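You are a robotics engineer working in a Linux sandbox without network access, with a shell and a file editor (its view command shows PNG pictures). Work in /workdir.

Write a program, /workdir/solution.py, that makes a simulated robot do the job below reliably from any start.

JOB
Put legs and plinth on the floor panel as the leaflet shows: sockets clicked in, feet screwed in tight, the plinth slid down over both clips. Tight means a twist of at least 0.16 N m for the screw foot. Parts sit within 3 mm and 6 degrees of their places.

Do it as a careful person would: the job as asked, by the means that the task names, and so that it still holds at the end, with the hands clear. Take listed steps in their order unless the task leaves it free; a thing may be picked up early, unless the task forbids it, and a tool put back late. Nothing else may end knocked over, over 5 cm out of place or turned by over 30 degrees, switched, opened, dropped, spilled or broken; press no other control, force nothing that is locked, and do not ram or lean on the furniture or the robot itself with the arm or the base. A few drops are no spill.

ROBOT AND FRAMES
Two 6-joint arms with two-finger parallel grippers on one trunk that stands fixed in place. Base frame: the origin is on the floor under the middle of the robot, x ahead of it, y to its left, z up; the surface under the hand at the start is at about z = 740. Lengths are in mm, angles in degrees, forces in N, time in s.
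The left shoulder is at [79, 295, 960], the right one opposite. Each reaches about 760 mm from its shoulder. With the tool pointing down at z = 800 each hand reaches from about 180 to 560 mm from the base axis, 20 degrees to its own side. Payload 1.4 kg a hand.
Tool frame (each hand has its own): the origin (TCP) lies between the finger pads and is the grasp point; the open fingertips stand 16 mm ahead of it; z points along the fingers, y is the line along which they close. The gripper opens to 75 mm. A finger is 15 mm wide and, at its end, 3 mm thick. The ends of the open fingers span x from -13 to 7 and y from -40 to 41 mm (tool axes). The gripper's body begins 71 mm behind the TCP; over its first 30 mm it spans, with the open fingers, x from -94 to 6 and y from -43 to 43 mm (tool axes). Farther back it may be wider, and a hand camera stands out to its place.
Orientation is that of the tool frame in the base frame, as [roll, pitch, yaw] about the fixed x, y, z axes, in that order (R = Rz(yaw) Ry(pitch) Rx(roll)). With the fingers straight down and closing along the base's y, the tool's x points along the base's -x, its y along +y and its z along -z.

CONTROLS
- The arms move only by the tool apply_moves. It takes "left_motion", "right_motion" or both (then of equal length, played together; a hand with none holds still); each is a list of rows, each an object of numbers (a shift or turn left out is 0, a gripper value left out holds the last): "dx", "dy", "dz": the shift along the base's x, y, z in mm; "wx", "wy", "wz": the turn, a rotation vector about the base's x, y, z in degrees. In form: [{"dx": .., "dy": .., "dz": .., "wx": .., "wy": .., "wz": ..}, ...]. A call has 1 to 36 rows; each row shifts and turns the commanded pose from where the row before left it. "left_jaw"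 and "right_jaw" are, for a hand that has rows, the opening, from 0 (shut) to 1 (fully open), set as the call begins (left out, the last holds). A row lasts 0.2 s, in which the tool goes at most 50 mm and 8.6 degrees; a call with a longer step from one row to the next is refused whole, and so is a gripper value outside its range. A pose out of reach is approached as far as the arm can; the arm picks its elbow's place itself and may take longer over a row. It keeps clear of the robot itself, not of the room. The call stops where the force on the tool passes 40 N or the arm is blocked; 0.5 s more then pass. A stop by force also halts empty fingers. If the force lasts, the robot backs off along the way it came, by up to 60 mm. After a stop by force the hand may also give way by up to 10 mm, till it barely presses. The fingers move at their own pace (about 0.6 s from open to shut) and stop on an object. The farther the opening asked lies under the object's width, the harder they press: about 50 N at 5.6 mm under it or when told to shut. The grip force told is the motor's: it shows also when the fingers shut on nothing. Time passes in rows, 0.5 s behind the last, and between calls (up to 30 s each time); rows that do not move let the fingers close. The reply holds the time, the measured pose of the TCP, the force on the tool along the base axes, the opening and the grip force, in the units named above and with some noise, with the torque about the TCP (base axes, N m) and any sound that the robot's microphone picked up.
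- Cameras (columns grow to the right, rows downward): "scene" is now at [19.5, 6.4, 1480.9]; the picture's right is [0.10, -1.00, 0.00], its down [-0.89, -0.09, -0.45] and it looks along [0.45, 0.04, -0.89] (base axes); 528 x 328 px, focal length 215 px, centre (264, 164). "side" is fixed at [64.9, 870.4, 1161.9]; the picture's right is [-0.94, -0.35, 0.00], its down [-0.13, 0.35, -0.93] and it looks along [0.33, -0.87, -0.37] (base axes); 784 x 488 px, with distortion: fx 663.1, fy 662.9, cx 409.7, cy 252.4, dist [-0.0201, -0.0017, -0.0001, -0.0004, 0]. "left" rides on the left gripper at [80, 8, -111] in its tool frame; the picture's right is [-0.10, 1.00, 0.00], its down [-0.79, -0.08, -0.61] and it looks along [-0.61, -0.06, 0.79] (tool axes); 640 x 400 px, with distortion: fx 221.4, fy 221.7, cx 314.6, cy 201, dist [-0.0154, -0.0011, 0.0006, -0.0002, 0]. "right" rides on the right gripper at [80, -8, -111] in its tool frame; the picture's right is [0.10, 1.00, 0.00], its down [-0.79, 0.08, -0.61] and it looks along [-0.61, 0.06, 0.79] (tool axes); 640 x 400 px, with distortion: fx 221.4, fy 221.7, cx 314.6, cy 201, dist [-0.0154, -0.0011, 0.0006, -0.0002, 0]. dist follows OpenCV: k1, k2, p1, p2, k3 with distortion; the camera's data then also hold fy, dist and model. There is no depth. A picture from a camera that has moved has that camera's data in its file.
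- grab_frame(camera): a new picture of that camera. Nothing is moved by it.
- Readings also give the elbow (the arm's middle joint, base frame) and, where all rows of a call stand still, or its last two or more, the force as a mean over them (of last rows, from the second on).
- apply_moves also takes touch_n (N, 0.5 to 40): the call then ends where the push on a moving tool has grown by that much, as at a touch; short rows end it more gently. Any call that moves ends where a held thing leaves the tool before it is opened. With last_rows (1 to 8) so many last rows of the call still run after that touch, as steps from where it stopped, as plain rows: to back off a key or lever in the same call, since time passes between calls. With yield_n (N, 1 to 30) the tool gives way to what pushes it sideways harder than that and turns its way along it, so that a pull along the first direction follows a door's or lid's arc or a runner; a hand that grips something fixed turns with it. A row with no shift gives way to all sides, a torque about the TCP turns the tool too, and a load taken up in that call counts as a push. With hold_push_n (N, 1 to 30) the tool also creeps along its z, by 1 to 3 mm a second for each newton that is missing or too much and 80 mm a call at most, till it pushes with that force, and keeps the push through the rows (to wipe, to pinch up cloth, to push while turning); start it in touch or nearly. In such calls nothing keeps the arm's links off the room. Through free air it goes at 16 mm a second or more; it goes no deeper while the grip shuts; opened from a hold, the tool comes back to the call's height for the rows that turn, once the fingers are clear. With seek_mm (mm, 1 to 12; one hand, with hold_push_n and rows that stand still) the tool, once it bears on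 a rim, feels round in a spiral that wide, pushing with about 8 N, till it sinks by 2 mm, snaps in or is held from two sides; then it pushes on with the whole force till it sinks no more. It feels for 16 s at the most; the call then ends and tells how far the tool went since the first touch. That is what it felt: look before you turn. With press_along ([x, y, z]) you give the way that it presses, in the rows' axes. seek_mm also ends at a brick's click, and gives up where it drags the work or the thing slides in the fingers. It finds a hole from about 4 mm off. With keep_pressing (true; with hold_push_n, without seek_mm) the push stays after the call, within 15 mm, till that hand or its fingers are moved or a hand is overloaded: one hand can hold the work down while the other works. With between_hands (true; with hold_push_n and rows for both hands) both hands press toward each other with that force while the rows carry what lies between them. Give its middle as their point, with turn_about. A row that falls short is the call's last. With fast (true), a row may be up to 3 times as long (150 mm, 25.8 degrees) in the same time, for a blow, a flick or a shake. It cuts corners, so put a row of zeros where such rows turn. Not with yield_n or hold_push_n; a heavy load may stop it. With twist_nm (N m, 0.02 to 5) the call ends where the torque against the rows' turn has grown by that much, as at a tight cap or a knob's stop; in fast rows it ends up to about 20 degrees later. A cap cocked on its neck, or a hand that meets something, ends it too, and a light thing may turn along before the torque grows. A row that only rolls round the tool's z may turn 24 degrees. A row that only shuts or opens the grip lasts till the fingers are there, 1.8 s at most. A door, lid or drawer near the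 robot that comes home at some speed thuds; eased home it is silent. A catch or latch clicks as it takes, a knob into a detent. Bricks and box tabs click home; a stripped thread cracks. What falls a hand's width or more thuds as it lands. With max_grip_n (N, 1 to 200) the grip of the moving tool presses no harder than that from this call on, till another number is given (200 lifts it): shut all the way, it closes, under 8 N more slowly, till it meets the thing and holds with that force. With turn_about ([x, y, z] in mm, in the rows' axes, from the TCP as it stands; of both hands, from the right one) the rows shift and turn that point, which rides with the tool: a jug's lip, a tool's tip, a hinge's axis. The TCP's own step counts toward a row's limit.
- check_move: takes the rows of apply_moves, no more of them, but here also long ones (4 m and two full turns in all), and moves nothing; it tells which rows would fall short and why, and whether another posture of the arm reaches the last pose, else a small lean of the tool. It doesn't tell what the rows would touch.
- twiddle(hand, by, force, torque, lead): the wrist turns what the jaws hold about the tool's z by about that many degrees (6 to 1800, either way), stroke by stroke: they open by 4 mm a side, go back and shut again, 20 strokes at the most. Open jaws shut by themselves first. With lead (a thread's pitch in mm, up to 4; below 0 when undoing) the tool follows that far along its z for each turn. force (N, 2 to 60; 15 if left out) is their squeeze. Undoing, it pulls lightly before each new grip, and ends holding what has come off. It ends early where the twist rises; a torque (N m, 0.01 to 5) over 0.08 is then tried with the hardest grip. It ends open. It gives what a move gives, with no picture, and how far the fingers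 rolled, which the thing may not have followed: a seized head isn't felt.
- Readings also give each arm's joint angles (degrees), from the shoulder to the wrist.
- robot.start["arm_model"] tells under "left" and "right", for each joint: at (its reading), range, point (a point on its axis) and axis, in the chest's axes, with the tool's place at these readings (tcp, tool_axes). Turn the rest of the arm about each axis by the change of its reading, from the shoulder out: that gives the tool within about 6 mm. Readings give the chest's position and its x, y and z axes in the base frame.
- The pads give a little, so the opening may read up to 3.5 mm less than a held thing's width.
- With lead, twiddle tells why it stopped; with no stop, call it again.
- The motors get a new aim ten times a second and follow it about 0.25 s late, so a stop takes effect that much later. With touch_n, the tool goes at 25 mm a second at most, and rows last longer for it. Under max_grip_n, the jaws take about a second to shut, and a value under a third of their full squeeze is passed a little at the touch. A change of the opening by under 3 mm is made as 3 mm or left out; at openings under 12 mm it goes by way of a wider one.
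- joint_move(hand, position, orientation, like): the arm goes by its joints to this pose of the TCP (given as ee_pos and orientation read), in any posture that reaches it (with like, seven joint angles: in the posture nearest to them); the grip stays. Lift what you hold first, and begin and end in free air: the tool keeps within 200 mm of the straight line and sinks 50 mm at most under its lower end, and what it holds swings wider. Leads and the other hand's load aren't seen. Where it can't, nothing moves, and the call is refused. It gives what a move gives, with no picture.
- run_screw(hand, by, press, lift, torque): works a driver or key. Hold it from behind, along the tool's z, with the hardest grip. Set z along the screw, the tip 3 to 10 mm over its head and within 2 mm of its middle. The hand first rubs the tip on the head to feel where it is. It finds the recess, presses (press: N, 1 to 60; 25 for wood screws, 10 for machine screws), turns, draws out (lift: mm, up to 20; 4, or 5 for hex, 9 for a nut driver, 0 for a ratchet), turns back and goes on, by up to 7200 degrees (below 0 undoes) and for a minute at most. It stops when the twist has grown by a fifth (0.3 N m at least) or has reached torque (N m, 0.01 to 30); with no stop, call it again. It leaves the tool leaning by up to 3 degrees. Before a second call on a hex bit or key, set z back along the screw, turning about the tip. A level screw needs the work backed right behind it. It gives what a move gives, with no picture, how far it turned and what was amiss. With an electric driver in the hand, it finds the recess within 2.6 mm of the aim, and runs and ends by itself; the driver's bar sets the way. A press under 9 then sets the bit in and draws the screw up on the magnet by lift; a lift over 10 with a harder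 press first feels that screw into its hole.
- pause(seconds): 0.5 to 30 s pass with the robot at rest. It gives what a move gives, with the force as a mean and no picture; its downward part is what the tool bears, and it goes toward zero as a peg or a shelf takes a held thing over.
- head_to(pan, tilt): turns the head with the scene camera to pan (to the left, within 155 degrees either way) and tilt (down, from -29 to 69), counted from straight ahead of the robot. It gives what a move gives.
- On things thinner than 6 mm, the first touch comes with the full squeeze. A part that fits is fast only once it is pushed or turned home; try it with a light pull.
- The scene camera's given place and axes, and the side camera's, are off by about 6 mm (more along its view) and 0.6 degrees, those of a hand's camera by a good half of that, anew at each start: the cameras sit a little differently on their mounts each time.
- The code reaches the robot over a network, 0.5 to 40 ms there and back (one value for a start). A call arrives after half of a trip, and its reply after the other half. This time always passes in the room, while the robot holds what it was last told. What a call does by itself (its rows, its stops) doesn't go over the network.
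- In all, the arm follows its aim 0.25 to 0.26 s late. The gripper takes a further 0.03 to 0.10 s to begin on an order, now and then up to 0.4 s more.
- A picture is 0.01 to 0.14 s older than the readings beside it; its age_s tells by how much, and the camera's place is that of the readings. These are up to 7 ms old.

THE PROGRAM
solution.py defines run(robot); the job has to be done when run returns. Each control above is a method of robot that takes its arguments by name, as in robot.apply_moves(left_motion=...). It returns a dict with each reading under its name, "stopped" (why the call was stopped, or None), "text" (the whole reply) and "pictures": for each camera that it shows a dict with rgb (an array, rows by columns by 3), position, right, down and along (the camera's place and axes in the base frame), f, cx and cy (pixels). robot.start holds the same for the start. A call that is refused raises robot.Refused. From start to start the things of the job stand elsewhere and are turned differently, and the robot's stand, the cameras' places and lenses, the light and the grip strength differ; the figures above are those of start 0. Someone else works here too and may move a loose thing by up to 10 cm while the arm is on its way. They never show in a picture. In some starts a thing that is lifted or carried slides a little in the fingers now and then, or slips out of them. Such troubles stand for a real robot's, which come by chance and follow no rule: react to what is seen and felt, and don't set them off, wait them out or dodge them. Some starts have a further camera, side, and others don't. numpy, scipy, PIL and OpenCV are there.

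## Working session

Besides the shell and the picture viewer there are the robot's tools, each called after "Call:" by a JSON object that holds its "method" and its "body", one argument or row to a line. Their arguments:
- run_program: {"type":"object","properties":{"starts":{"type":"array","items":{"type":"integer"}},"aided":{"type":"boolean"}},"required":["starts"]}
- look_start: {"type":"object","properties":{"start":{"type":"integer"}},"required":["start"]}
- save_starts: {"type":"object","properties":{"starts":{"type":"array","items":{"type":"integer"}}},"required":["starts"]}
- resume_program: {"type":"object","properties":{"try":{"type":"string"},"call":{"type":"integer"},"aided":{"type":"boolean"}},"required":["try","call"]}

Start 0 reads:
time: 0.0
left_ee_pos: [323.8, 223.1, 994.4]
left_orientation: [180.0, -0.7, -179.9]
left_force: [-0.6, 0.3, -0.9]
left_torque: [-0.02, -0.02, 0.02]
left_opening: 75.1
left_gripper_force: 0.1
left_joint angles: [13.9, 10.5, 0.0, 90.0, 80.2, 89.8, 14.0]
left_elbow: [126.0, 284.0, 1220.0]
right_ee_pos: [314.1, -109.9, 960.7]
right_orientation: [179.9, -0.3, -179.9]
right_force: [-0.3, 0.4, 0.4]
right_torque: [-0.01, 0.01, -0.01]
right_opening: 75.1
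right_gripper_force: 0.1
right_joint angles: [32.4, 18.2, 0.0, 87.9, 74.1, 89.7, 32.3]
right_elbow: [146.2, -244.9, 1211.0]
chest position: [-0.1, -0.1, 959.9]
chest axes: [[1.0, 0.0, 0.0], [0.0, 1.0, 0.0], [0.0, 0.0, 1.0]]
head pan, tilt: [5.5, 63.0]
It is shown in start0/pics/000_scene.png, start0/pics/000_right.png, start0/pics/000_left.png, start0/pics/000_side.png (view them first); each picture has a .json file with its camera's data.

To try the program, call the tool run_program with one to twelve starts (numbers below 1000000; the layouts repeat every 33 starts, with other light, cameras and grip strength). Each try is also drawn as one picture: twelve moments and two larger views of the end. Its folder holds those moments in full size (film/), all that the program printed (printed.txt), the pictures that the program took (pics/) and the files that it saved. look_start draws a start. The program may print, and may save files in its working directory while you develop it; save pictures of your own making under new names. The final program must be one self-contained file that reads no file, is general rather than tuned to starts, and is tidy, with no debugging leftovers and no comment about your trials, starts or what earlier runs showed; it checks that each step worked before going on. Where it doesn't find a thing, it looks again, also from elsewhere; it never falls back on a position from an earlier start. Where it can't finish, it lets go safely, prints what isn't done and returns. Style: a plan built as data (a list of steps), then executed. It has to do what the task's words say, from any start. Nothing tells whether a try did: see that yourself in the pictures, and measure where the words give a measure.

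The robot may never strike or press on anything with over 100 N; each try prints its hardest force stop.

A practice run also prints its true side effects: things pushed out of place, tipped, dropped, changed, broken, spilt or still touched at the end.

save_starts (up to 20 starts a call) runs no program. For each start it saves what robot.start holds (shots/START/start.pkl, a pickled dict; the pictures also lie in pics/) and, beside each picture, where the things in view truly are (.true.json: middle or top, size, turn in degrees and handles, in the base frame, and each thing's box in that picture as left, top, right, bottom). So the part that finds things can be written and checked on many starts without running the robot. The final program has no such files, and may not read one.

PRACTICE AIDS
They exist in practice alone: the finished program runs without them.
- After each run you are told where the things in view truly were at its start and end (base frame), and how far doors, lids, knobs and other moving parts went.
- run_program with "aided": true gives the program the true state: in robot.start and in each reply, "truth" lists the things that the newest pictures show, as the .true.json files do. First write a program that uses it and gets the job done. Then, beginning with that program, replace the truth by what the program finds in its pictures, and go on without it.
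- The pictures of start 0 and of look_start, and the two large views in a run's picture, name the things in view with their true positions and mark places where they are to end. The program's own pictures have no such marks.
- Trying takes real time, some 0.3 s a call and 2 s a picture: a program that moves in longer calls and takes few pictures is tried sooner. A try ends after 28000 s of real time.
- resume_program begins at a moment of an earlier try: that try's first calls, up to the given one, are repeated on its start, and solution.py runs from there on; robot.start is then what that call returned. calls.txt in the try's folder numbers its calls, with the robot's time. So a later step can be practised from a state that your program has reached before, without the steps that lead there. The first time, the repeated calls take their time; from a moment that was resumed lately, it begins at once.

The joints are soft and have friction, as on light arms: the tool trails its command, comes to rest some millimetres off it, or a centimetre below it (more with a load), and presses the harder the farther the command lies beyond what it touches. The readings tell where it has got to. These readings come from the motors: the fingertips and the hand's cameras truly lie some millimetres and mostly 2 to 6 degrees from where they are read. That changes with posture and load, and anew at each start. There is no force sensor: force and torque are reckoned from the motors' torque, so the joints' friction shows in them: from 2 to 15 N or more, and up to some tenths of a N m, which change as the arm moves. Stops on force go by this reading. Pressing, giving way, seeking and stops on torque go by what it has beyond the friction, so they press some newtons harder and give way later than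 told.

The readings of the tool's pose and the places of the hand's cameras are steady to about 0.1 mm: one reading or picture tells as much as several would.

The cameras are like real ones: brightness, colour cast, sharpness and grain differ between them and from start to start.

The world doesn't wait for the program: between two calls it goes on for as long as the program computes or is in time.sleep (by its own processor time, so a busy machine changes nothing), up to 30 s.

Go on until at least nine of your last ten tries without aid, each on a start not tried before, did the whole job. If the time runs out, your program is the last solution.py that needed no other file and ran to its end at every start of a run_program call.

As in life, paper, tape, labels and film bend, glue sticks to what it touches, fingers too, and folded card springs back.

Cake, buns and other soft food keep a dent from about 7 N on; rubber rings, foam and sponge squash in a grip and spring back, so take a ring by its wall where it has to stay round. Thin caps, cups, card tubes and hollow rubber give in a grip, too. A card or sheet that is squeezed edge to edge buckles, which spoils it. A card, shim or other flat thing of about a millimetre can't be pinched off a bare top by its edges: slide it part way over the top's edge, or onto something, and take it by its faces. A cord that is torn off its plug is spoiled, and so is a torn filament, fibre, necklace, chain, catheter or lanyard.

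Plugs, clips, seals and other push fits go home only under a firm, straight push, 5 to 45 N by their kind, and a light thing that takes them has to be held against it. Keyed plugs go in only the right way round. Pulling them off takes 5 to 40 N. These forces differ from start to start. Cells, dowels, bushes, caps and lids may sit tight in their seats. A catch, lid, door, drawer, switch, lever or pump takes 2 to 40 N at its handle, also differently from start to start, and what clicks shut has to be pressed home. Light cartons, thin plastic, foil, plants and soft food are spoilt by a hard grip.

```bash
cd /workdir; ls -laR . | head -50; cat start0/pics/*.json; nproc; free -g; python3 -V
```

```text
.:
total 16
drwxr-xr-x  4 agent agent 4096 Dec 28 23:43 .
drwxr-xr-x 22 root  root  4096 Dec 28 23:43 ..
drwxr-xr-x  2 agent agent 4096 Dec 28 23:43 pics
drwxr-xr-x  3 agent agent 4096 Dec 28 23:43 start0

./pics:
total 8
drwxr-xr-x 2 agent agent 4096 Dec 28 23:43 .
drwxr-xr-x 4 agent agent 4096 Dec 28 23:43 ..

./start0:
total 12
drwxr-xr-x 3 agent agent 4096 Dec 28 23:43 .
drwxr-xr-x 4 agent agent 4096 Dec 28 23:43 ..
drwxr-xr-x 2 agent agent 4096 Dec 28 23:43 pics

./start0/pics:
total 1616
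drwxr-xr-x 2 agent agent   4096 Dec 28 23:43 .
drwxr-xr-x 3 agent agent   4096 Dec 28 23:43 ..
-rw-r--r-- 1 agent agent    278 Jan  1  1970 000_left.json
-rw-r--r-- 1 agent agent 331617 Jan  1  1970 000_left.png
-rw-r--r-- 1 agent agent    273 Jan  1  1970 000_right.json
-rw-r--r-- 1 agent agent 422942 Jan  1  1970 000_right.png
-rw-r--r-- 1 agent agent    193 Jan  1  1970 000_scene.json
-rw-r--r-- 1 agent agent 285044 Jan  1  1970 000_scene.png
-rw-r--r-- 1 agent agent    276 Jan  1  1970 000_side.json
-rw-r--r-- 1 agent agent 581826 Jan  1  1970 000_side.png
{"position": [246.0, 231.4, 1106.4], "right": [0.0955, 0.9955, -0.0014], "down": [0.7948, -0.0753, 0.6022], "along": [0.5993, -0.0586, -0.7984], "f": 221.4, "cx": 314.6, "cy": 201.0, "fy": 221.7, "dist": [-0.0154, -0.0011, 0.0006, -0.0002, 0], "model": "radial", "age_s": 0.045}{"position": [233.8, -118.5, 1071.3], "right": [-0.1003, 0.995, 0.0026], "down": [0.7901, 0.078, 0.608], "along": [0.6047, 0.0631, -0.794], "f": 221.4, "cx": 314.6, "cy": 201.0, "fy": 221.7, "dist": [-0.0154, -0.0011, 0.0006, -0.0002, 0], "model": "radial", "age_s": 0.052}{"position": [19.5, 6.4, 1480.9], "right": [0.0961, -0.9954, 0.0], "down": [-0.8869, -0.0856, -0.4539], "along": [0.4518, 0.0436, -0.8911], "f": 214.9, "cx": 264.0, "cy": 164.0, "age_s": 0.055}{"position": [64.9, 870.4, 1161.9], "right": [-0.9351, -0.3545, 0.0], "down": [-0.131, 0.3455, -0.9292], "along": [0.3294, -0.8689, -0.3695], "f": 663.1, "cx": 409.7, "cy": 252.4, "fy": 662.9, "dist": [-0.0201, -0.0017, -0.0001, -0.0004, 0], "model": "radial", "age_s": 0.044}2
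               total        used        free      shared  buff/cache   available
Mem:               3           0           3           0           0           3
Swap:              0           0           0
Python 3.13.15
```

View /workdir/start0/pics/000_scene.png

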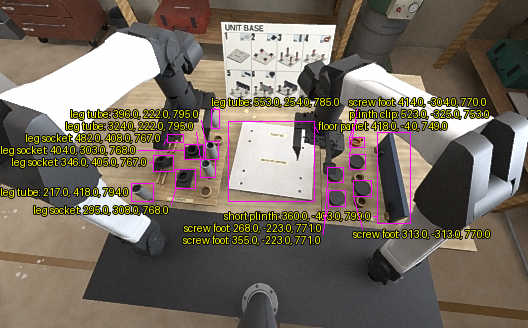

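View /workdir/start0/pics/000_right.png

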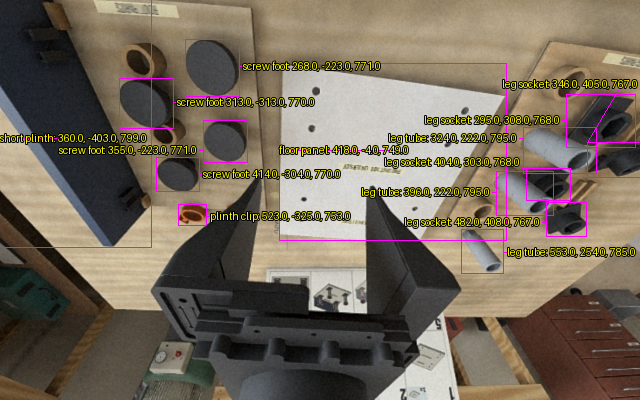

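View /workdir/start0/pics/000_left.png

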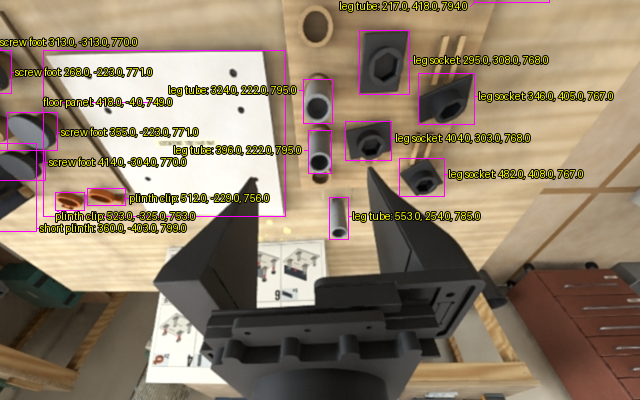

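View /workdir/start0/pics/000_side.png

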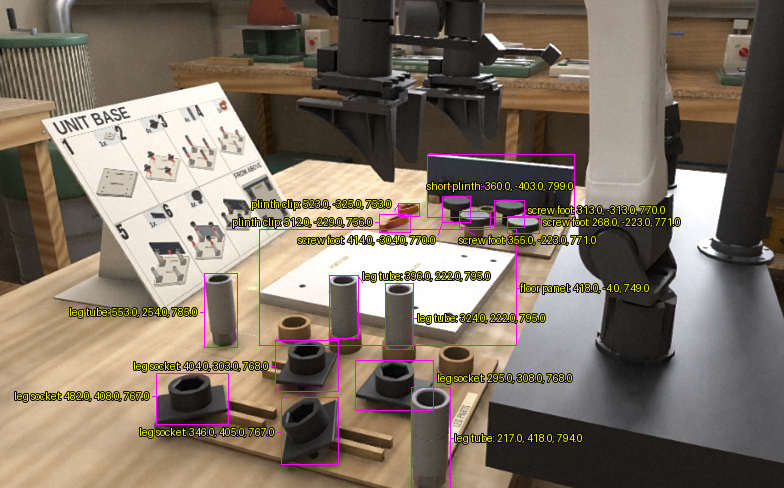

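Call:
{"method": "save_starts", "body": {
  "starts": [0,1,2,3,4,5,6,7,8,9,10,11,12,13,14,15,16,17,18,19]
}}

```text
shots/0: start.pkl, pics/000_scene.true.json, pics/000_right.true.json, pics/000_left.true.json, pics/000_side.true.json
shots/1: start.pkl, pics/000_scene.true.json, pics/000_right.true.json, pics/000_left.true.json, pics/000_side.true.json
shots/2: start.pkl, pics/000_scene.true.json, pics/000_right.true.json, pics/000_left.true.json, pics/000_side.true.json
shots/3: start.pkl, pics/000_scene.true.json, pics/000_right.true.json, pics/000_left.true.json, pics/000_side.true.json
shots/4: start.pkl, pics/000_scene.true.json, pics/000_right.true.json, pics/000_left.true.json, pics/000_side.true.json
shots/5: start.pkl, pics/000_scene.true.json, pics/000_right.true.json, pics/000_left.true.json, pics/000_side.true.json
shots/6: start.pkl, pics/000_scene.true.json, pics/000_right.true.json, pics/000_left.true.json, pics/000_side.true.json
shots/7: start.pkl, pics/000_scene.true.json, pics/000_right.true.json, pics/000_left.true.json, pics/000_side.true.json
shots/8: start.pkl, pics/000_scene.true.json, pics/000_right.true.json, pics/000_left.true.json, pics/000_side.true.json
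shots/9: start.pkl, pics/000_scene.true.json, pics/000_right.true.json, pics/000_left.true.json, pics/000_side.true.json
shots/10: start.pkl, pics/000_scene.true.json, pics/000_right.true.json, pics/000_left.true.json, pics/000_side.true.json
shots/11: start.pkl, pics/000_scene.true.json, pics/000_right.true.json, pics/000_left.true.json, pics/000_side.true.json
shots/12: start.pkl, pics/000_scene.true.json, pics/000_right.true.json, pics/000_left.true.json, pics/000_side.true.json
shots/13: start.pkl, pics/000_scene.true.json, pics/000_right.true.json, pics/000_left.true.json, pics/000_side.true.json
shots/14: start.pkl, pics/000_scene.true.json, pics/000_right.true.json, pics/000_left.true.json, pics/000_side.true.json
shots/15: start.pkl, pics/000_scene.true.json, pics/000_right.true.json, pics/000_left.true.json, pics/000_side.true.json
shots/16: start.pkl, pics/000_scene.true.json, pics/000_right.true.json, pics/000_left.true.json, pics/000_side.true.json
shots/17: start.pkl, pics/000_scene.true.json, pics/000_right.true.json, pics/000_left.true.json, pics/000_side.true.json
shots/18: start.pkl, pics/000_scene.true.json, pics/000_right.true.json, pics/000_left.true.json, pics/000_side.true.json
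shots/19: start.pkl, pics/000_scene.true.json, pics/000_right.true.json, pics/000_left.true.json, pics/000_side.true.json
```

Call:
{"method": "look_start", "body": {
  "start": 1
}}

```text
time: 0.0
left_ee_pos: [293.3, 159.3, 990.0]
left_orientation: [-179.9, -0.3, -179.9]
left_force: [-1.1, 0.0, 0.1]
left_torque: [-0.02, -0.02, 0.01]
left_opening: 75.1
left_gripper_force: 0.1
left_joint angles: [26.8, 8.6, 0.0, 93.1, 78.5, 89.8, 26.9]
left_elbow: [113.0, 272.9, 1221.2]
right_ee_pos: [311.5, -117.6, 960.2]
right_orientation: [179.7, -0.2, -179.9]
right_force: [0.0, -0.1, 0.0]
right_torque: [-0.02, 0.02, 0.01]
right_opening: 75.1
right_gripper_force: 0.0
right_joint angles: [31.6, 16.6, 0.0, 90.0, 73.4, 89.6, 31.5]
right_elbow: [141.0, -249.9, 1212.9]
chest position: [0.1, 0.2, 960.0]
chest axes: [[1.0, 0.0, 0.0], [0.0, 1.0, 0.0], [0.0, 0.0, 1.0]]
head pan, tilt: [3.1, 61.0]
pictures: runs/002_start1/pics/000_scene.png, runs/002_start1/pics/000_right.png, runs/002_start1/pics/000_left.png, runs/002_start1/pics/000_side.png
```

```bash
cd /workdir; ls shots/0 shots/0/pics; cat shots/0/pics/000_scene.true.json; echo; python3 -c "
import pickle
d=pickle.load(open('shots/0/start.pkl','rb'))
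for k,v in d.items():
    if k=='pictures':
        for c,p in v.items(): print(c,{a:(b if a!='rgb' else b.shape) for a,b in p.items()})
    else: print(k,repr(v))
"
```

```text
shots/0:
pics
start.pkl

shots/0/pics:
000_left.json
000_left.png
000_left.true.json
000_right.json
000_right.png
000_right.true.json
000_scene.json
000_scene.png
000_scene.true.json
000_side.json
000_side.png
000_side.true.json
{"time_s": 0.0, "things": [{"name": "floor panel", "centre": [418.0, -4.0, 749.0], "size": [298.0, 300.0, 18.0], "yaw": -92.0, "tilt": 0, "foot_top_z": [740.0, 758.0], "box": [228, 121, 314, 201]}, {"name": "leg tube", "centre": [217.0, 418.0, 794.0], "size": [33.0, 33.0, 90.0], "yaw": -140.0, "tilt": 0, "foot_top_z": [749.0, 839.0], "box": [131, 183, 153, 201]}, {"name": "plinth clip", "centre": [512.0, -229.0, 756.0], "size": [42.0, 58.0, 14.0], "yaw": 141.0, "tilt": 21, "foot_top_z": [737.0, 774.0]}, {"name": "leg tube", "centre": [324.0, 222.0, 795.0], "size": [33.0, 33.0, 90.0], "yaw": -90.0, "tilt": 0, "foot_top_z": [750.0, 840.0], "box": [200, 159, 215, 177]}, {"name": "plinth clip", "centre": [523.0, -325.0, 753.0], "size": [42.0, 58.0, 14.0], "yaw": 41.0, "tilt": 14, "foot_top_z": [738.0, 768.0], "box": [349, 137, 364, 147]}, {"name": "leg tube", "centre": [396.0, 222.0, 795.0], "size": [33.0, 33.0, 90.0], "yaw": -90.0, "tilt": 0, "foot_top_z": [750.0, 840.0], "box": [205, 141, 218, 159]}, {"name": "leg tube", "centre": [553.0, 254.0, 785.0], "size": [33.0, 33.0, 90.0], "yaw": 9.0, "tilt": 0, "foot_top_z": [740.0, 830.0], "box": [211, 109, 219, 128]}, {"name": "short plinth", "centre": [360.0, -403.0, 799.0], "size": [298.0, 25.0, 100.0], "yaw": 0.0, "tilt": 0, "foot_top_z": [749.0, 849.0], "box": [377, 132, 410, 223]}, {"name": "leg socket", "centre": [346.0, 405.0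, 767.0], "size": [54.0, 70.0, 36.0], "yaw": -156.0, "tilt": 23, "foot_top_z": [740.0, 794.0], "box": [153, 155, 173, 171]}, {"name": "leg socket", "centre": [482.0, 408.0, 767.0], "size": [54.0, 70.0, 36.0], "yaw": -50.0, "tilt": 3, "foot_top_z": [748.0, 787.0], "box": [167, 134, 183, 142]}, {"name": "leg socket", "centre": [295.0, 308.0, 768.0], "size": [54.0, 70.0, 36.0], "yaw": -90.0, "tilt": 0, "foot_top_z": [750.0, 786.0], "box": [175, 169, 195, 188]}, {"name": "leg socket", "centre": [404.0, 303.0, 768.0], "size": [54.0, 70.0, 36.0], "yaw": 12.0, "tilt": 0, "foot_top_z": [750.0, 786.0], "box": [184, 144, 203, 159]}, {"name": "screw foot", "centre": [268.0, -223.0, 771.0], "size": [54.0, 54.0, 42.0], "yaw": -90.0, "tilt": 0, "foot_top_z": [750.0, 792.0], "box": [328, 190, 345, 206]}, {"name": "screw foot", "centre": [313.0, -313.0, 770.0], "size": [54.0, 54.0, 42.0], "yaw": -83.0, "tilt": 2, "foot_top_z": [748.0, 792.0], "box": [353, 180, 371, 196]}, {"name": "screw foot", "centre": [355.0, -223.0, 771.0], "size": [54.0, 54.0, 42.0], "yaw": -90.0, "tilt": 0, "foot_top_z": [750.0, 792.0], "box": [327, 167, 343, 182]}, {"name": "screw foot", "centre": [414.0, -304.0, 770.0], "size": [54.0, 54.0, 42.0], "yaw": -173.0, "tilt": 0, "foot_top_z": [749.0, 791.0], "box": [349, 154, 365, 169]}]}
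stopped None
text 'time: 0.0\nleft_ee_pos: [323.8, 223.1, 994.4]\nleft_orientation: [180.0, -0.7, -179.9]\nleft_force: [-0.6, 0.3, -0.9]\nleft_torque: [-0.02, -0.02, 0.02]\nleft_opening: 75.1\nleft_gripper_force: 0.1\nleft_joint angles: [13.9, 10.5, 0.0, 90.0, 80.2, 89.8, 14.0]\nleft_elbow: [126.0, 284.0, 1220.0]\nright_ee_pos: [314.1, -109.9, 960.7]\nright_orientation: [179.9, -0.3, -179.9]\nright_force: [-0.3, 0.4, 0.4]\nright_torque: [-0.01, 0.01, -0.01]\nright_opening: 75.1\nright_gripper_force: 0.1\nright_joint angles: [32.4, 18.2, 0.0, 87.9, 74.1, 89.7, 32.3]\nright_elbow: [146.2, -244.9, 1211.0]\nchest position: [-0.1, -0.1, 959.9]\nchest axes: [[1.0, 0.0, 0.0], [0.0, 1.0, 0.0], [0.0, 0.0, 1.0]]\nhead pan, tilt: [5.5, 63.0]'
time 0.0
left_ee_pos [323.8, 223.1, 994.4]
left_orientation [180.0, -0.7, -179.9]
left_force [-0.6, 0.3, -0.9]
left_torque [-0.02, -0.02, 0.02]
left_opening 75.1
left_gripper_force 0.1
left_joint angles [13.9, 10.5, 0.0, 90.0, 80.2, 89.8, 14.0]
left_elbow [126.0, 284.0, 1220.0]
right_ee_pos [314.1, -109.9, 960.7]
right_orientation [179.9, -0.3, -179.9]
right_force [-0.3, 0.4, 0.4]
right_torque [-0.01, 0.01, -0.01]
right_opening 75.1
right_gripper_force 0.1
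right_joint angles [32.4, 18.2, 0.0, 87.9, 74.1, 89.7, 32.3]
right_elbow [146.2, -244.9, 1211.0]
chest position [-0.1, -0.1, 959.9]
chest axes [[1.0, 0.0, 0.0], [0.0, 1.0, 0.0], [0.0, 0.0, 1.0]]
head pan, tilt [5.5, 63.0]
scene {'position': array([  19.5,    6.4, 1480.9]), 'right': array([ 0.0961, -0.9954,  0.    ]), 'down': array([-0.8869, -0.0856, -0.4539]), 'along': array([ 0.4518,  0.0436, -0.8911]), 'f': 214.9, 'cx': 264.0, 'cy': 164.0, 'age_s': 0.055, 'rgb': (328, 528, 3)}
right {'position': array([ 233.8, -118.5, 1071.3]), 'right': array([-0.1003,  0.995 ,  0.0026]), 'down': array([0.7901, 0.078 , 0.608 ]), 'along': array([ 0.6047,  0.0631, -0.794 ]), 'f': 221.4, 'cx': 314.6, 'cy': 201.0, 'fy': 221.7, 'dist': array([-0.0154, -0.0011,  0.0006, -0.0002,  0.    ]), 'model': 'radial', 'age_s': 0.052, 'rgb': (400, 640, 3)}
left {'position': array([ 246. ,  231.4, 1106.4]), 'right': array([ 0.0955,  0.9955, -0.0014]), 'down': array([ 0.7948, -0.0753,  0.6022]), 'along': array([ 0.5993, -0.0586, -0.7984]), 'f': 221.4, 'cx': 314.6, 'cy': 201.0, 'fy': 221.7, 'dist': array([-0.0154, -0.0011,  0.0006, -0.0002,  0.    ]), 'model': 'radial', 'age_s': 0.045, 'rgb': (400, 640, 3)}
side {'position': array([  64.9,  870.4, 1161.9]), 'right': array([-0.9351, -0.3545,  0.    ]), 'down': array([-0.131 ,  0.3455, -0.9292]), 'along': array([ 0.3294, -0.8689, -0.3695]), 'f': 663.1, 'cx': 409.7, 'cy': 252.4, 'fy': 662.9, 'dist': array([-0.0201, -0.0017, -0.0001, -0.0004,  0.    ]), 'model': 'radial', 'age_s': 0.044, 'rgb': (488, 784, 3)}
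arm_model {'left': {'at': [13.94, 10.48, 0.0, 89.96, 80.23, 89.84, 14.02], 'range': [[-148.0, 173.0], [-88.0, 118.0], [0.0, 0.0], [2.0, 175.0], [-88.0, 88.0], [2.0, 178.0], [-118.0, 118.0]], 'point': [[60.0, 300.0, -40.9], [79.4, 295.2, 0.0], [79.4, 295.2, 0.0], [126.0, 283.6, 259.6], [370.4, 222.9, 274.2], [407.9, 213.7, 199.7], [369.2, 223.2, 164.9]], 'axis': [[0.0, 0.0, -1.0], [0.2409, 0.9706, 0.0], [0.0, 0.0, 0.0], [0.2409, 0.9706, 0.0], [0.2409, 0.9706, 0.0], [0.9705, -0.2408, -0.0117], [0.012, -0.0001, 0.9999]], 'slides': [False, False, False, False, False, False, False], 'tcp': [323.6, 223.1, 34.5], 'tool_axes': [[-0.9999, -0.0014, 0.012], [-0.0014, 1.0, 0.0001], [-0.012, 0.0001, -0.9999]]}, 'right': {'at': [32.42, 18.17, 0.0, 87.89, 74.11, 89.75, 32.32], 'range': [[-148.0, 173.0], [-88.0, 118.0], [0.0, 0.0], [2.0, 175.0], [-88.0, 88.0], [2.0, 178.0], [-118.0, 118.0]], 'point': [[60.0, -300.0, -40.9], [76.9, -289.3, 0.0], [76.9, -289.3, 0.0], [146.3, -245.1, 250.8], [359.1, -110.0, 240.7], [392.3, -88.9, 166.6], [358.8, -110.0, 131.4]], 'axis': [[0.0, 0.0, 1.0], [-0.5362, 0.8441, 0.0], [0.0, 0.0, 0.0], [-0.5362, 0.8441, 0.0], [-0.5362, 0.8441, 0.0], [-0.8441, -0.5362, 0.0029], [-0.0048, 0.0021, -1.0]], 'slides': [False, False, False, False, False, False, False], 'tcp': [314.1, -109.8, 0.7], 'tool_axes': [[-1.0, -0.0017, 0.0048], [-0.0017, 1.0, 0.0021], [-0.0048, 0.0021, -1.0]]}}
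```

View /workdir/runs/002_start1/pics/000_side.png

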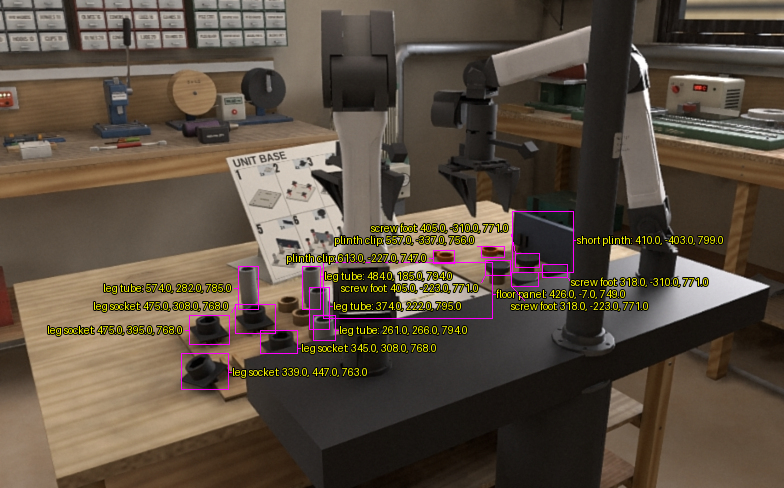

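View /workdir/runs/002_start1/pics/000_scene.png

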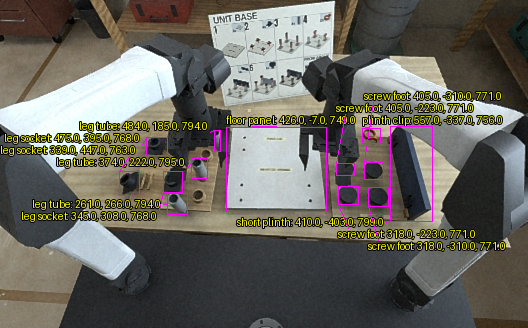

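```bash
cd /workdir; mkdir -p v; python3 -c "
import pickle,cv2,numpy as np
d=pickle.load(open('shots/0/start.pkl','rb'))
im=d['pictures']['side']['rgb']
cv2.imwrite('v/a.png',cv2.resize(im[60:488,0:620],None,fx=2.5,fy=2.5,interpolation=cv2.INTER_CUBIC)[:,:,::-1])
"
python3 - <<'E'
import json,glob
for s in range(20):
    th={}
    for c in ['scene','left','right','side']:
        try: t=json.load(open(f'/workdir/shots/{s}/pics/000_{c}.true.json'))['things']
        except: continue
        for x in t: th[(x['name'],tuple(x['centre']))]=x
    print('START',s,len(th))
    if s<6:
      for k in sorted(th): x=th[k]; print('  ',x['name'],x['centre'],x['size'],x['yaw'],x['tilt'])
E
```

```text
START 0 16
   floor panel [418.0, -4.0, 749.0] [298.0, 300.0, 18.0] -92.0 0
   leg socket [295.0, 308.0, 768.0] [54.0, 70.0, 36.0] -90.0 0
   leg socket [346.0, 405.0, 767.0] [54.0, 70.0, 36.0] -156.0 23
   leg socket [404.0, 303.0, 768.0] [54.0, 70.0, 36.0] 12.0 0
   leg socket [482.0, 408.0, 767.0] [54.0, 70.0, 36.0] -50.0 3
   leg tube [217.0, 418.0, 794.0] [33.0, 33.0, 90.0] -140.0 0
   leg tube [324.0, 222.0, 795.0] [33.0, 33.0, 90.0] -90.0 0
   leg tube [396.0, 222.0, 795.0] [33.0, 33.0, 90.0] -90.0 0
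   leg tube [553.0, 254.0, 785.0] [33.0, 33.0, 90.0] 9.0 0
   plinth clip [512.0, -229.0, 756.0] [42.0, 58.0, 14.0] 141.0 21
   plinth clip [523.0, -325.0, 753.0] [42.0, 58.0, 14.0] 41.0 14
   screw foot [268.0, -223.0, 771.0] [54.0, 54.0, 42.0] -90.0 0
   screw foot [313.0, -313.0, 770.0] [54.0, 54.0, 42.0] -83.0 2
   screw foot [355.0, -223.0, 771.0] [54.0, 54.0, 42.0] -90.0 0
   screw foot [414.0, -304.0, 770.0] [54.0, 54.0, 42.0] -173.0 0
   short plinth [360.0, -403.0, 799.0] [298.0, 25.0, 100.0] 0.0 0
START 1 16
   floor panel [426.0, -7.0, 749.0] [298.0, 300.0, 18.0] -88.0 0
   leg socket [339.0, 447.0, 763.0] [54.0, 70.0, 36.0] 110.0 22
   leg socket [345.0, 308.0, 768.0] [54.0, 70.0, 36.0] -90.0 0
   leg socket [475.0, 308.0, 768.0] [54.0, 70.0, 36.0] -90.0 0
   leg socket [475.0, 395.0, 768.0] [54.0, 70.0, 36.0] -90.0 0
   leg tube [261.0, 266.0, 794.0] [33.0, 33.0, 90.0] -50.0 0
   leg tube [374.0, 222.0, 795.0] [33.0, 33.0, 90.0] -90.0 0
   leg tube [484.0, 185.0, 794.0] [33.0, 33.0, 90.0] -49.0 0
   leg tube [574.0, 282.0, 785.0] [33.0, 33.0, 90.0] 0.0 0
   plinth clip [557.0, -337.0, 756.0] [42.0, 58.0, 14.0] -41.0 0
   plinth clip [613.0, -227.0, 747.0] [42.0, 58.0, 14.0] 95.0 0
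   screw foot [318.0, -310.0, 771.0] [54.0, 54.0, 42.0] -90.0 0
   screw foot [318.0, -223.0, 771.0] [54.0, 54.0, 42.0] -90.0 0
   screw foot [405.0, -310.0, 771.0] [54.0, 54.0, 42.0] -90.0 0
   screw foot [405.0, -223.0, 771.0] [54.0, 54.0, 42.0] -90.0 0
   short plinth [410.0, -403.0, 799.0] [298.0, 25.0, 100.0] 0.0 0
START 2 16
   floor panel [410.0, 0.0, 749.0] [298.0, 300.0, 18.0] -90.0 0
   leg socket [345.0, 308.0, 768.0] [54.0, 70.0, 36.0] -90.0 0
   leg socket [377.0, 374.0, 767.0] [54.0, 70.0, 36.0] 102.0 23
   leg socket [475.0, 308.0, 768.0] [54.0, 70.0, 36.0] -90.0 0
   leg socket [580.0, 353.0, 758.0] [54.0, 70.0, 36.0] 1.0 23
   leg tube [274.0, 383.0, 794.0] [33.0, 33.0, 90.0] -21.0 0
   leg tube [344.0, 196.0, 794.0] [33.0, 33.0, 90.0] -155.0 0
   leg tube [446.0, 222.0, 795.0] [33.0, 33.0, 90.0] -90.0 0
   leg tube [645.0, 217.0, 757.0] [33.0, 33.0, 90.0] 90.0 90
   plinth clip [500.0, -310.0, 756.0] [42.0, 58.0, 14.0] 90.0 0
   plinth clip [627.0, -207.0, 747.0] [42.0, 58.0, 14.0] -11.0 0
   screw foot [314.0, -340.0, 770.0] [54.0, 54.0, 42.0] -23.0 3
   screw foot [318.0, -223.0, 771.0] [54.0, 54.0, 42.0] -90.0 0
   screw foot [405.0, -310.0, 771.0] [54.0, 54.0, 42.0] -90.0 0
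   screw foot [456.0, -197.0, 770.0] [54.0, 54.0, 42.0] -5.0 0
   short plinth [410.0, -403.0, 799.0] [298.0, 25.0, 100.0] 0.0 0
START 3 16
   floor panel [440.0, 52.0, 749.0] [298.0, 300.0, 18.0] -93.0 0
   leg socket [344.0, 478.0, 767.0] [54.0, 70.0, 36.0] 18.0 23
   leg socket [392.0, 371.0, 768.0] [54.0, 70.0, 36.0] -91.0 0
   leg socket [522.0, 368.0, 768.0] [54.0, 70.0, 36.0] -91.0 0
   leg socket [615.0, 404.0, 763.0] [54.0, 70.0, 36.0] 112.0 11
   leg tube [420.0, 285.0, 795.0] [33.0, 33.0, 90.0] -91.0 0
   leg tube [443.0, 451.0, 794.0] [33.0, 33.0, 90.0] 159.0 0
   leg tube [528.0, 279.0, 794.0] [33.0, 33.0, 90.0] -104.0 2
   leg tube [645.0, 242.0, 785.0] [33.0, 33.0, 90.0] -67.0 0
   plinth clip [550.0, -175.0, 756.0] [42.0, 58.0, 14.0] 90.0 0
   plinth clip [619.0, -244.0, 754.0] [42.0, 58.0, 14.0] 100.0 14
   screw foot [368.0, -260.0, 771.0] [54.0, 54.0, 42.0] -90.0 0
   screw foot [368.0, -173.0, 771.0] [54.0, 54.0, 42.0] -90.0 0
   screw foot [455.0, -260.0, 771.0] [54.0, 54.0, 42.0] -90.0 0
   screw foot [455.0, -173.0, 771.0] [54.0, 54.0, 42.0] -90.0 0
   short plinth [460.0, -353.0, 799.0] [298.0, 25.0, 100.0] 0.0 0
START 4 16
   floor panel [410.0, 0.0, 749.0] [298.0, 300.0, 18.0] -90.0 0
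   leg socket [348.0, 313.0, 768.0] [54.0, 70.0, 36.0] -91.0 0
   leg socket [379.0, 422.0, 767.0] [54.0, 70.0, 36.0] -144.0 23
   leg socket [457.0, 299.0, 768.0] [54.0, 70.0, 36.0] -63.0 0
   leg socket [522.0, 394.0, 768.0] [54.0, 70.0, 36.0] -97.0 1
   leg tube [285.0, 199.0, 794.0] [33.0, 33.0, 90.0] 123.0 2
   leg tube [344.0, 199.0, 794.0] [33.0, 33.0, 90.0] 16.0 0
   leg tube [429.0, 195.0, 794.0] [33.0, 33.0, 90.0] 57.0 0
   leg tube [653.0, 170.0, 757.0] [33.0, 33.0, 90.0] 93.0 90
   plinth clip [505.0, -220.0, 756.0] [42.0, 58.0, 14.0] -114.0 0
   plinth clip [556.0, -342.0, 756.0] [42.0, 58.0, 14.0] -58.0 0
   screw foot [318.0, -310.0, 771.0] [54.0, 54.0, 42.0] -90.0 0
   screw foot [364.0, -210.0, 770.0] [54.0, 54.0, 42.0] 17.0 0
   screw foot [405.0, -310.0, 771.0] [54.0, 54.0, 42.0] -90.0 0
   screw foot [479.0, -292.0, 770.0] [54.0, 54.0, 42.0] -90.0 0
   short plinth [438.0, -500.0, 752.0] [298.0, 25.0, 100.0] 2.0 90
START 5 16
   floor panel [460.0, 0.0, 749.0] [298.0, 300.0, 18.0] -90.0 0
   leg socket [424.0, 291.0, 767.0] [54.0, 70.0, 36.0] 115.0 24
   leg socket [435.0, 437.0, 763.0] [54.0, 70.0, 36.0] -175.0 11
   leg socket [570.0, 297.0, 767.0] [54.0, 70.0, 36.0] 7.0 23
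   leg socket [575.0, 392.0, 767.0] [54.0, 70.0, 36.0] 148.0 23
   leg tube [341.0, 255.0, 794.0] [33.0, 33.0, 90.0] 9.0 2
   leg tube [399.0, 192.0, 794.0] [33.0, 33.0, 90.0] -6.0 0
   leg tube [506.0, 186.0, 794.0] [33.0, 33.0, 90.0] -168.0 0
   leg tube [636.0, 213.0, 785.0] [33.0, 33.0, 90.0] -127.0 0
   plinth clip [612.0, -316.0, 756.0] [42.0, 58.0, 14.0] 60.0 18
   plinth clip [621.0, -221.0, 753.0] [42.0, 58.0, 14.0] 166.0 19
   screw foot [368.0, -310.0, 771.0] [54.0, 54.0, 42.0] -90.0 0
   screw foot [368.0, -223.0, 771.0] [54.0, 54.0, 42.0] -90.0 0
   screw foot [515.0, -302.0, 770.0] [54.0, 54.0, 42.0] -45.0 0
   screw foot [539.0, -210.0, 770.0] [54.0, 54.0, 42.0] -139.0 0
   short plinth [460.0, -403.0, 799.0] [298.0, 25.0, 100.0] 0.0 0
START 6 16
START 7 16
START 8 16
START 9 16
START 10 16
START 11 16
START 12 16
START 13 16
START 14 16
START 15 16
START 16 16
START 17 16
START 18 16
START 19 16
```

View /workdir/v/a.png

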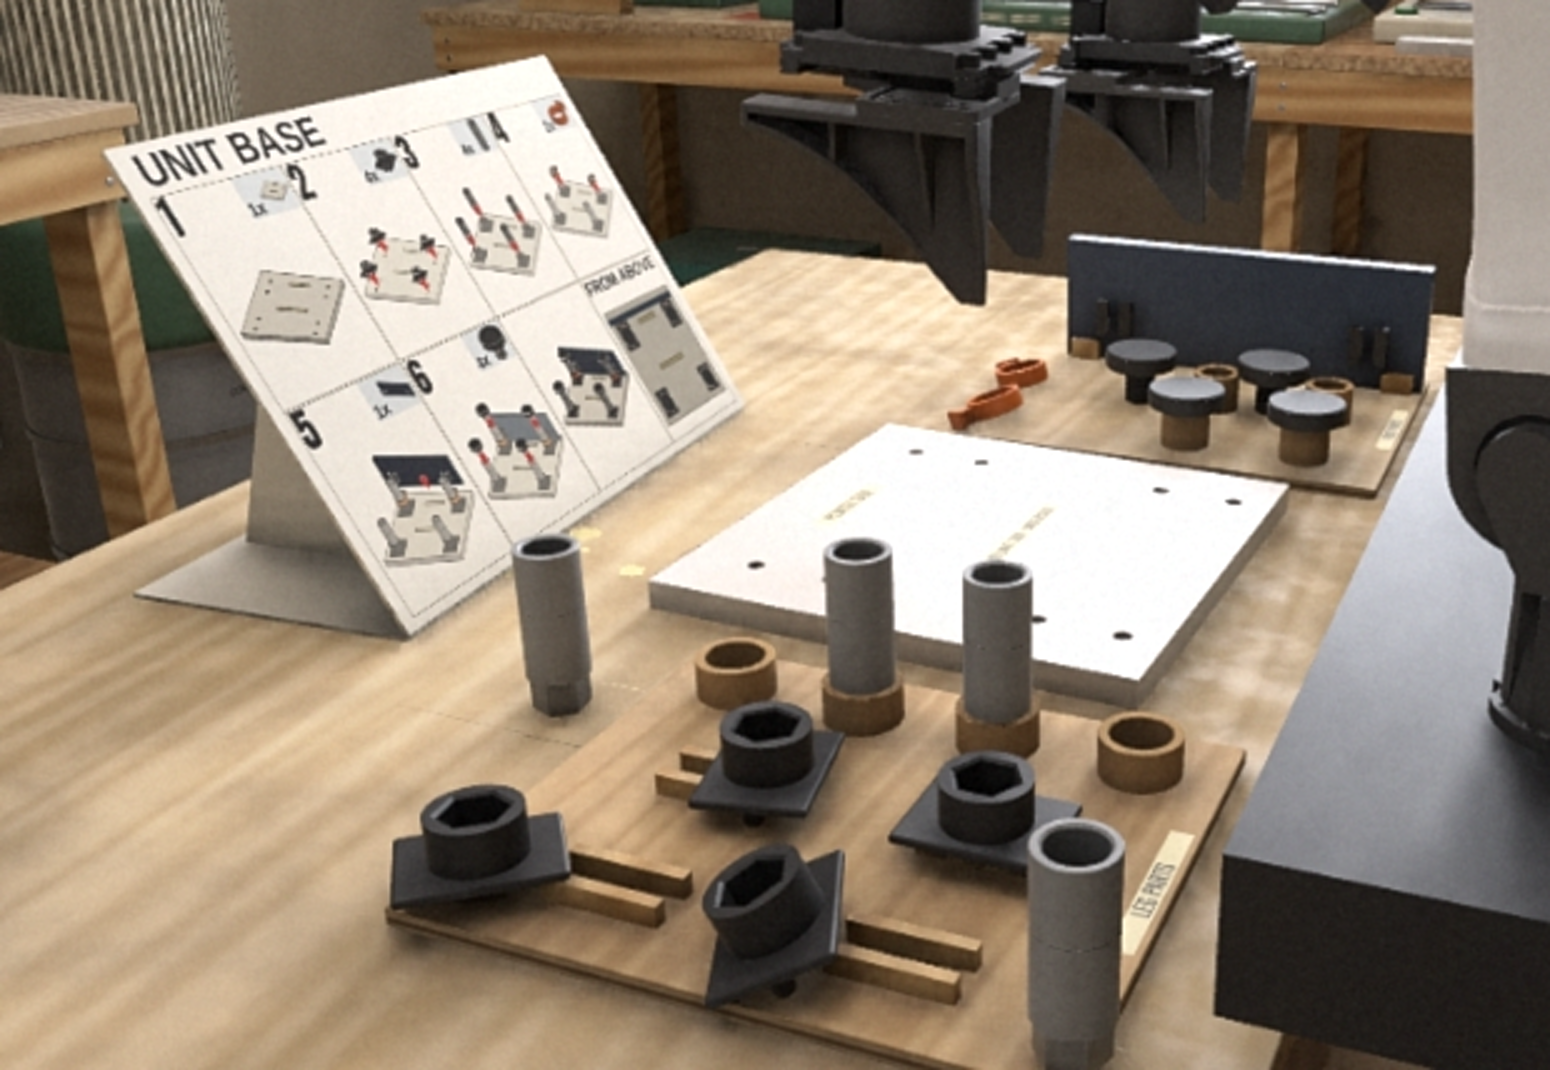

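Call:
{"method": "save_starts", "body": {
  "starts": [20,21,22,23,24,25,26,27,28,29,30,31,32,33,34,35]
}}

```text
shots/20: start.pkl, pics/000_scene.true.json, pics/000_right.true.json, pics/000_left.true.json, pics/000_side.true.json
shots/21: start.pkl, pics/000_scene.true.json, pics/000_right.true.json, pics/000_left.true.json, pics/000_side.true.json
shots/22: start.pkl, pics/000_scene.true.json, pics/000_right.true.json, pics/000_left.true.json, pics/000_side.true.json
shots/23: start.pkl, pics/000_scene.true.json, pics/000_right.true.json, pics/000_left.true.json, pics/000_side.true.json
shots/24: start.pkl, pics/000_scene.true.json, pics/000_right.true.json, pics/000_left.true.json, pics/000_side.true.json
shots/25: start.pkl, pics/000_scene.true.json, pics/000_right.true.json, pics/000_left.true.json, pics/000_side.true.json
shots/26: start.pkl, pics/000_scene.true.json, pics/000_right.true.json, pics/000_left.true.json, pics/000_side.true.json
shots/27: start.pkl, pics/000_scene.true.json, pics/000_right.true.json, pics/000_left.true.json, pics/000_side.true.json
shots/28: start.pkl, pics/000_scene.true.json, pics/000_right.true.json, pics/000_left.true.json, pics/000_side.true.json
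shots/29: start.pkl, pics/000_scene.true.json, pics/000_right.true.json, pics/000_left.true.json, pics/000_side.true.json
shots/30: start.pkl, pics/000_scene.true.json, pics/000_right.true.json, pics/000_left.true.json, pics/000_side.true.json
shots/31: start.pkl, pics/000_scene.true.json, pics/000_right.true.json, pics/000_left.true.json, pics/000_side.true.json
shots/32: start.pkl, pics/000_scene.true.json, pics/000_right.true.json, pics/000_left.true.json, pics/000_side.true.json
shots/33: start.pkl, pics/000_scene.true.json, pics/000_right.true.json, pics/000_left.true.json, pics/000_side.true.json
shots/34: start.pkl, pics/000_scene.true.json, pics/000_right.true.json, pics/000_left.true.json, pics/000_side.true.json
shots/35: start.pkl, pics/000_scene.true.json, pics/000_right.true.json, pics/000_left.true.json, pics/000_side.true.json
```

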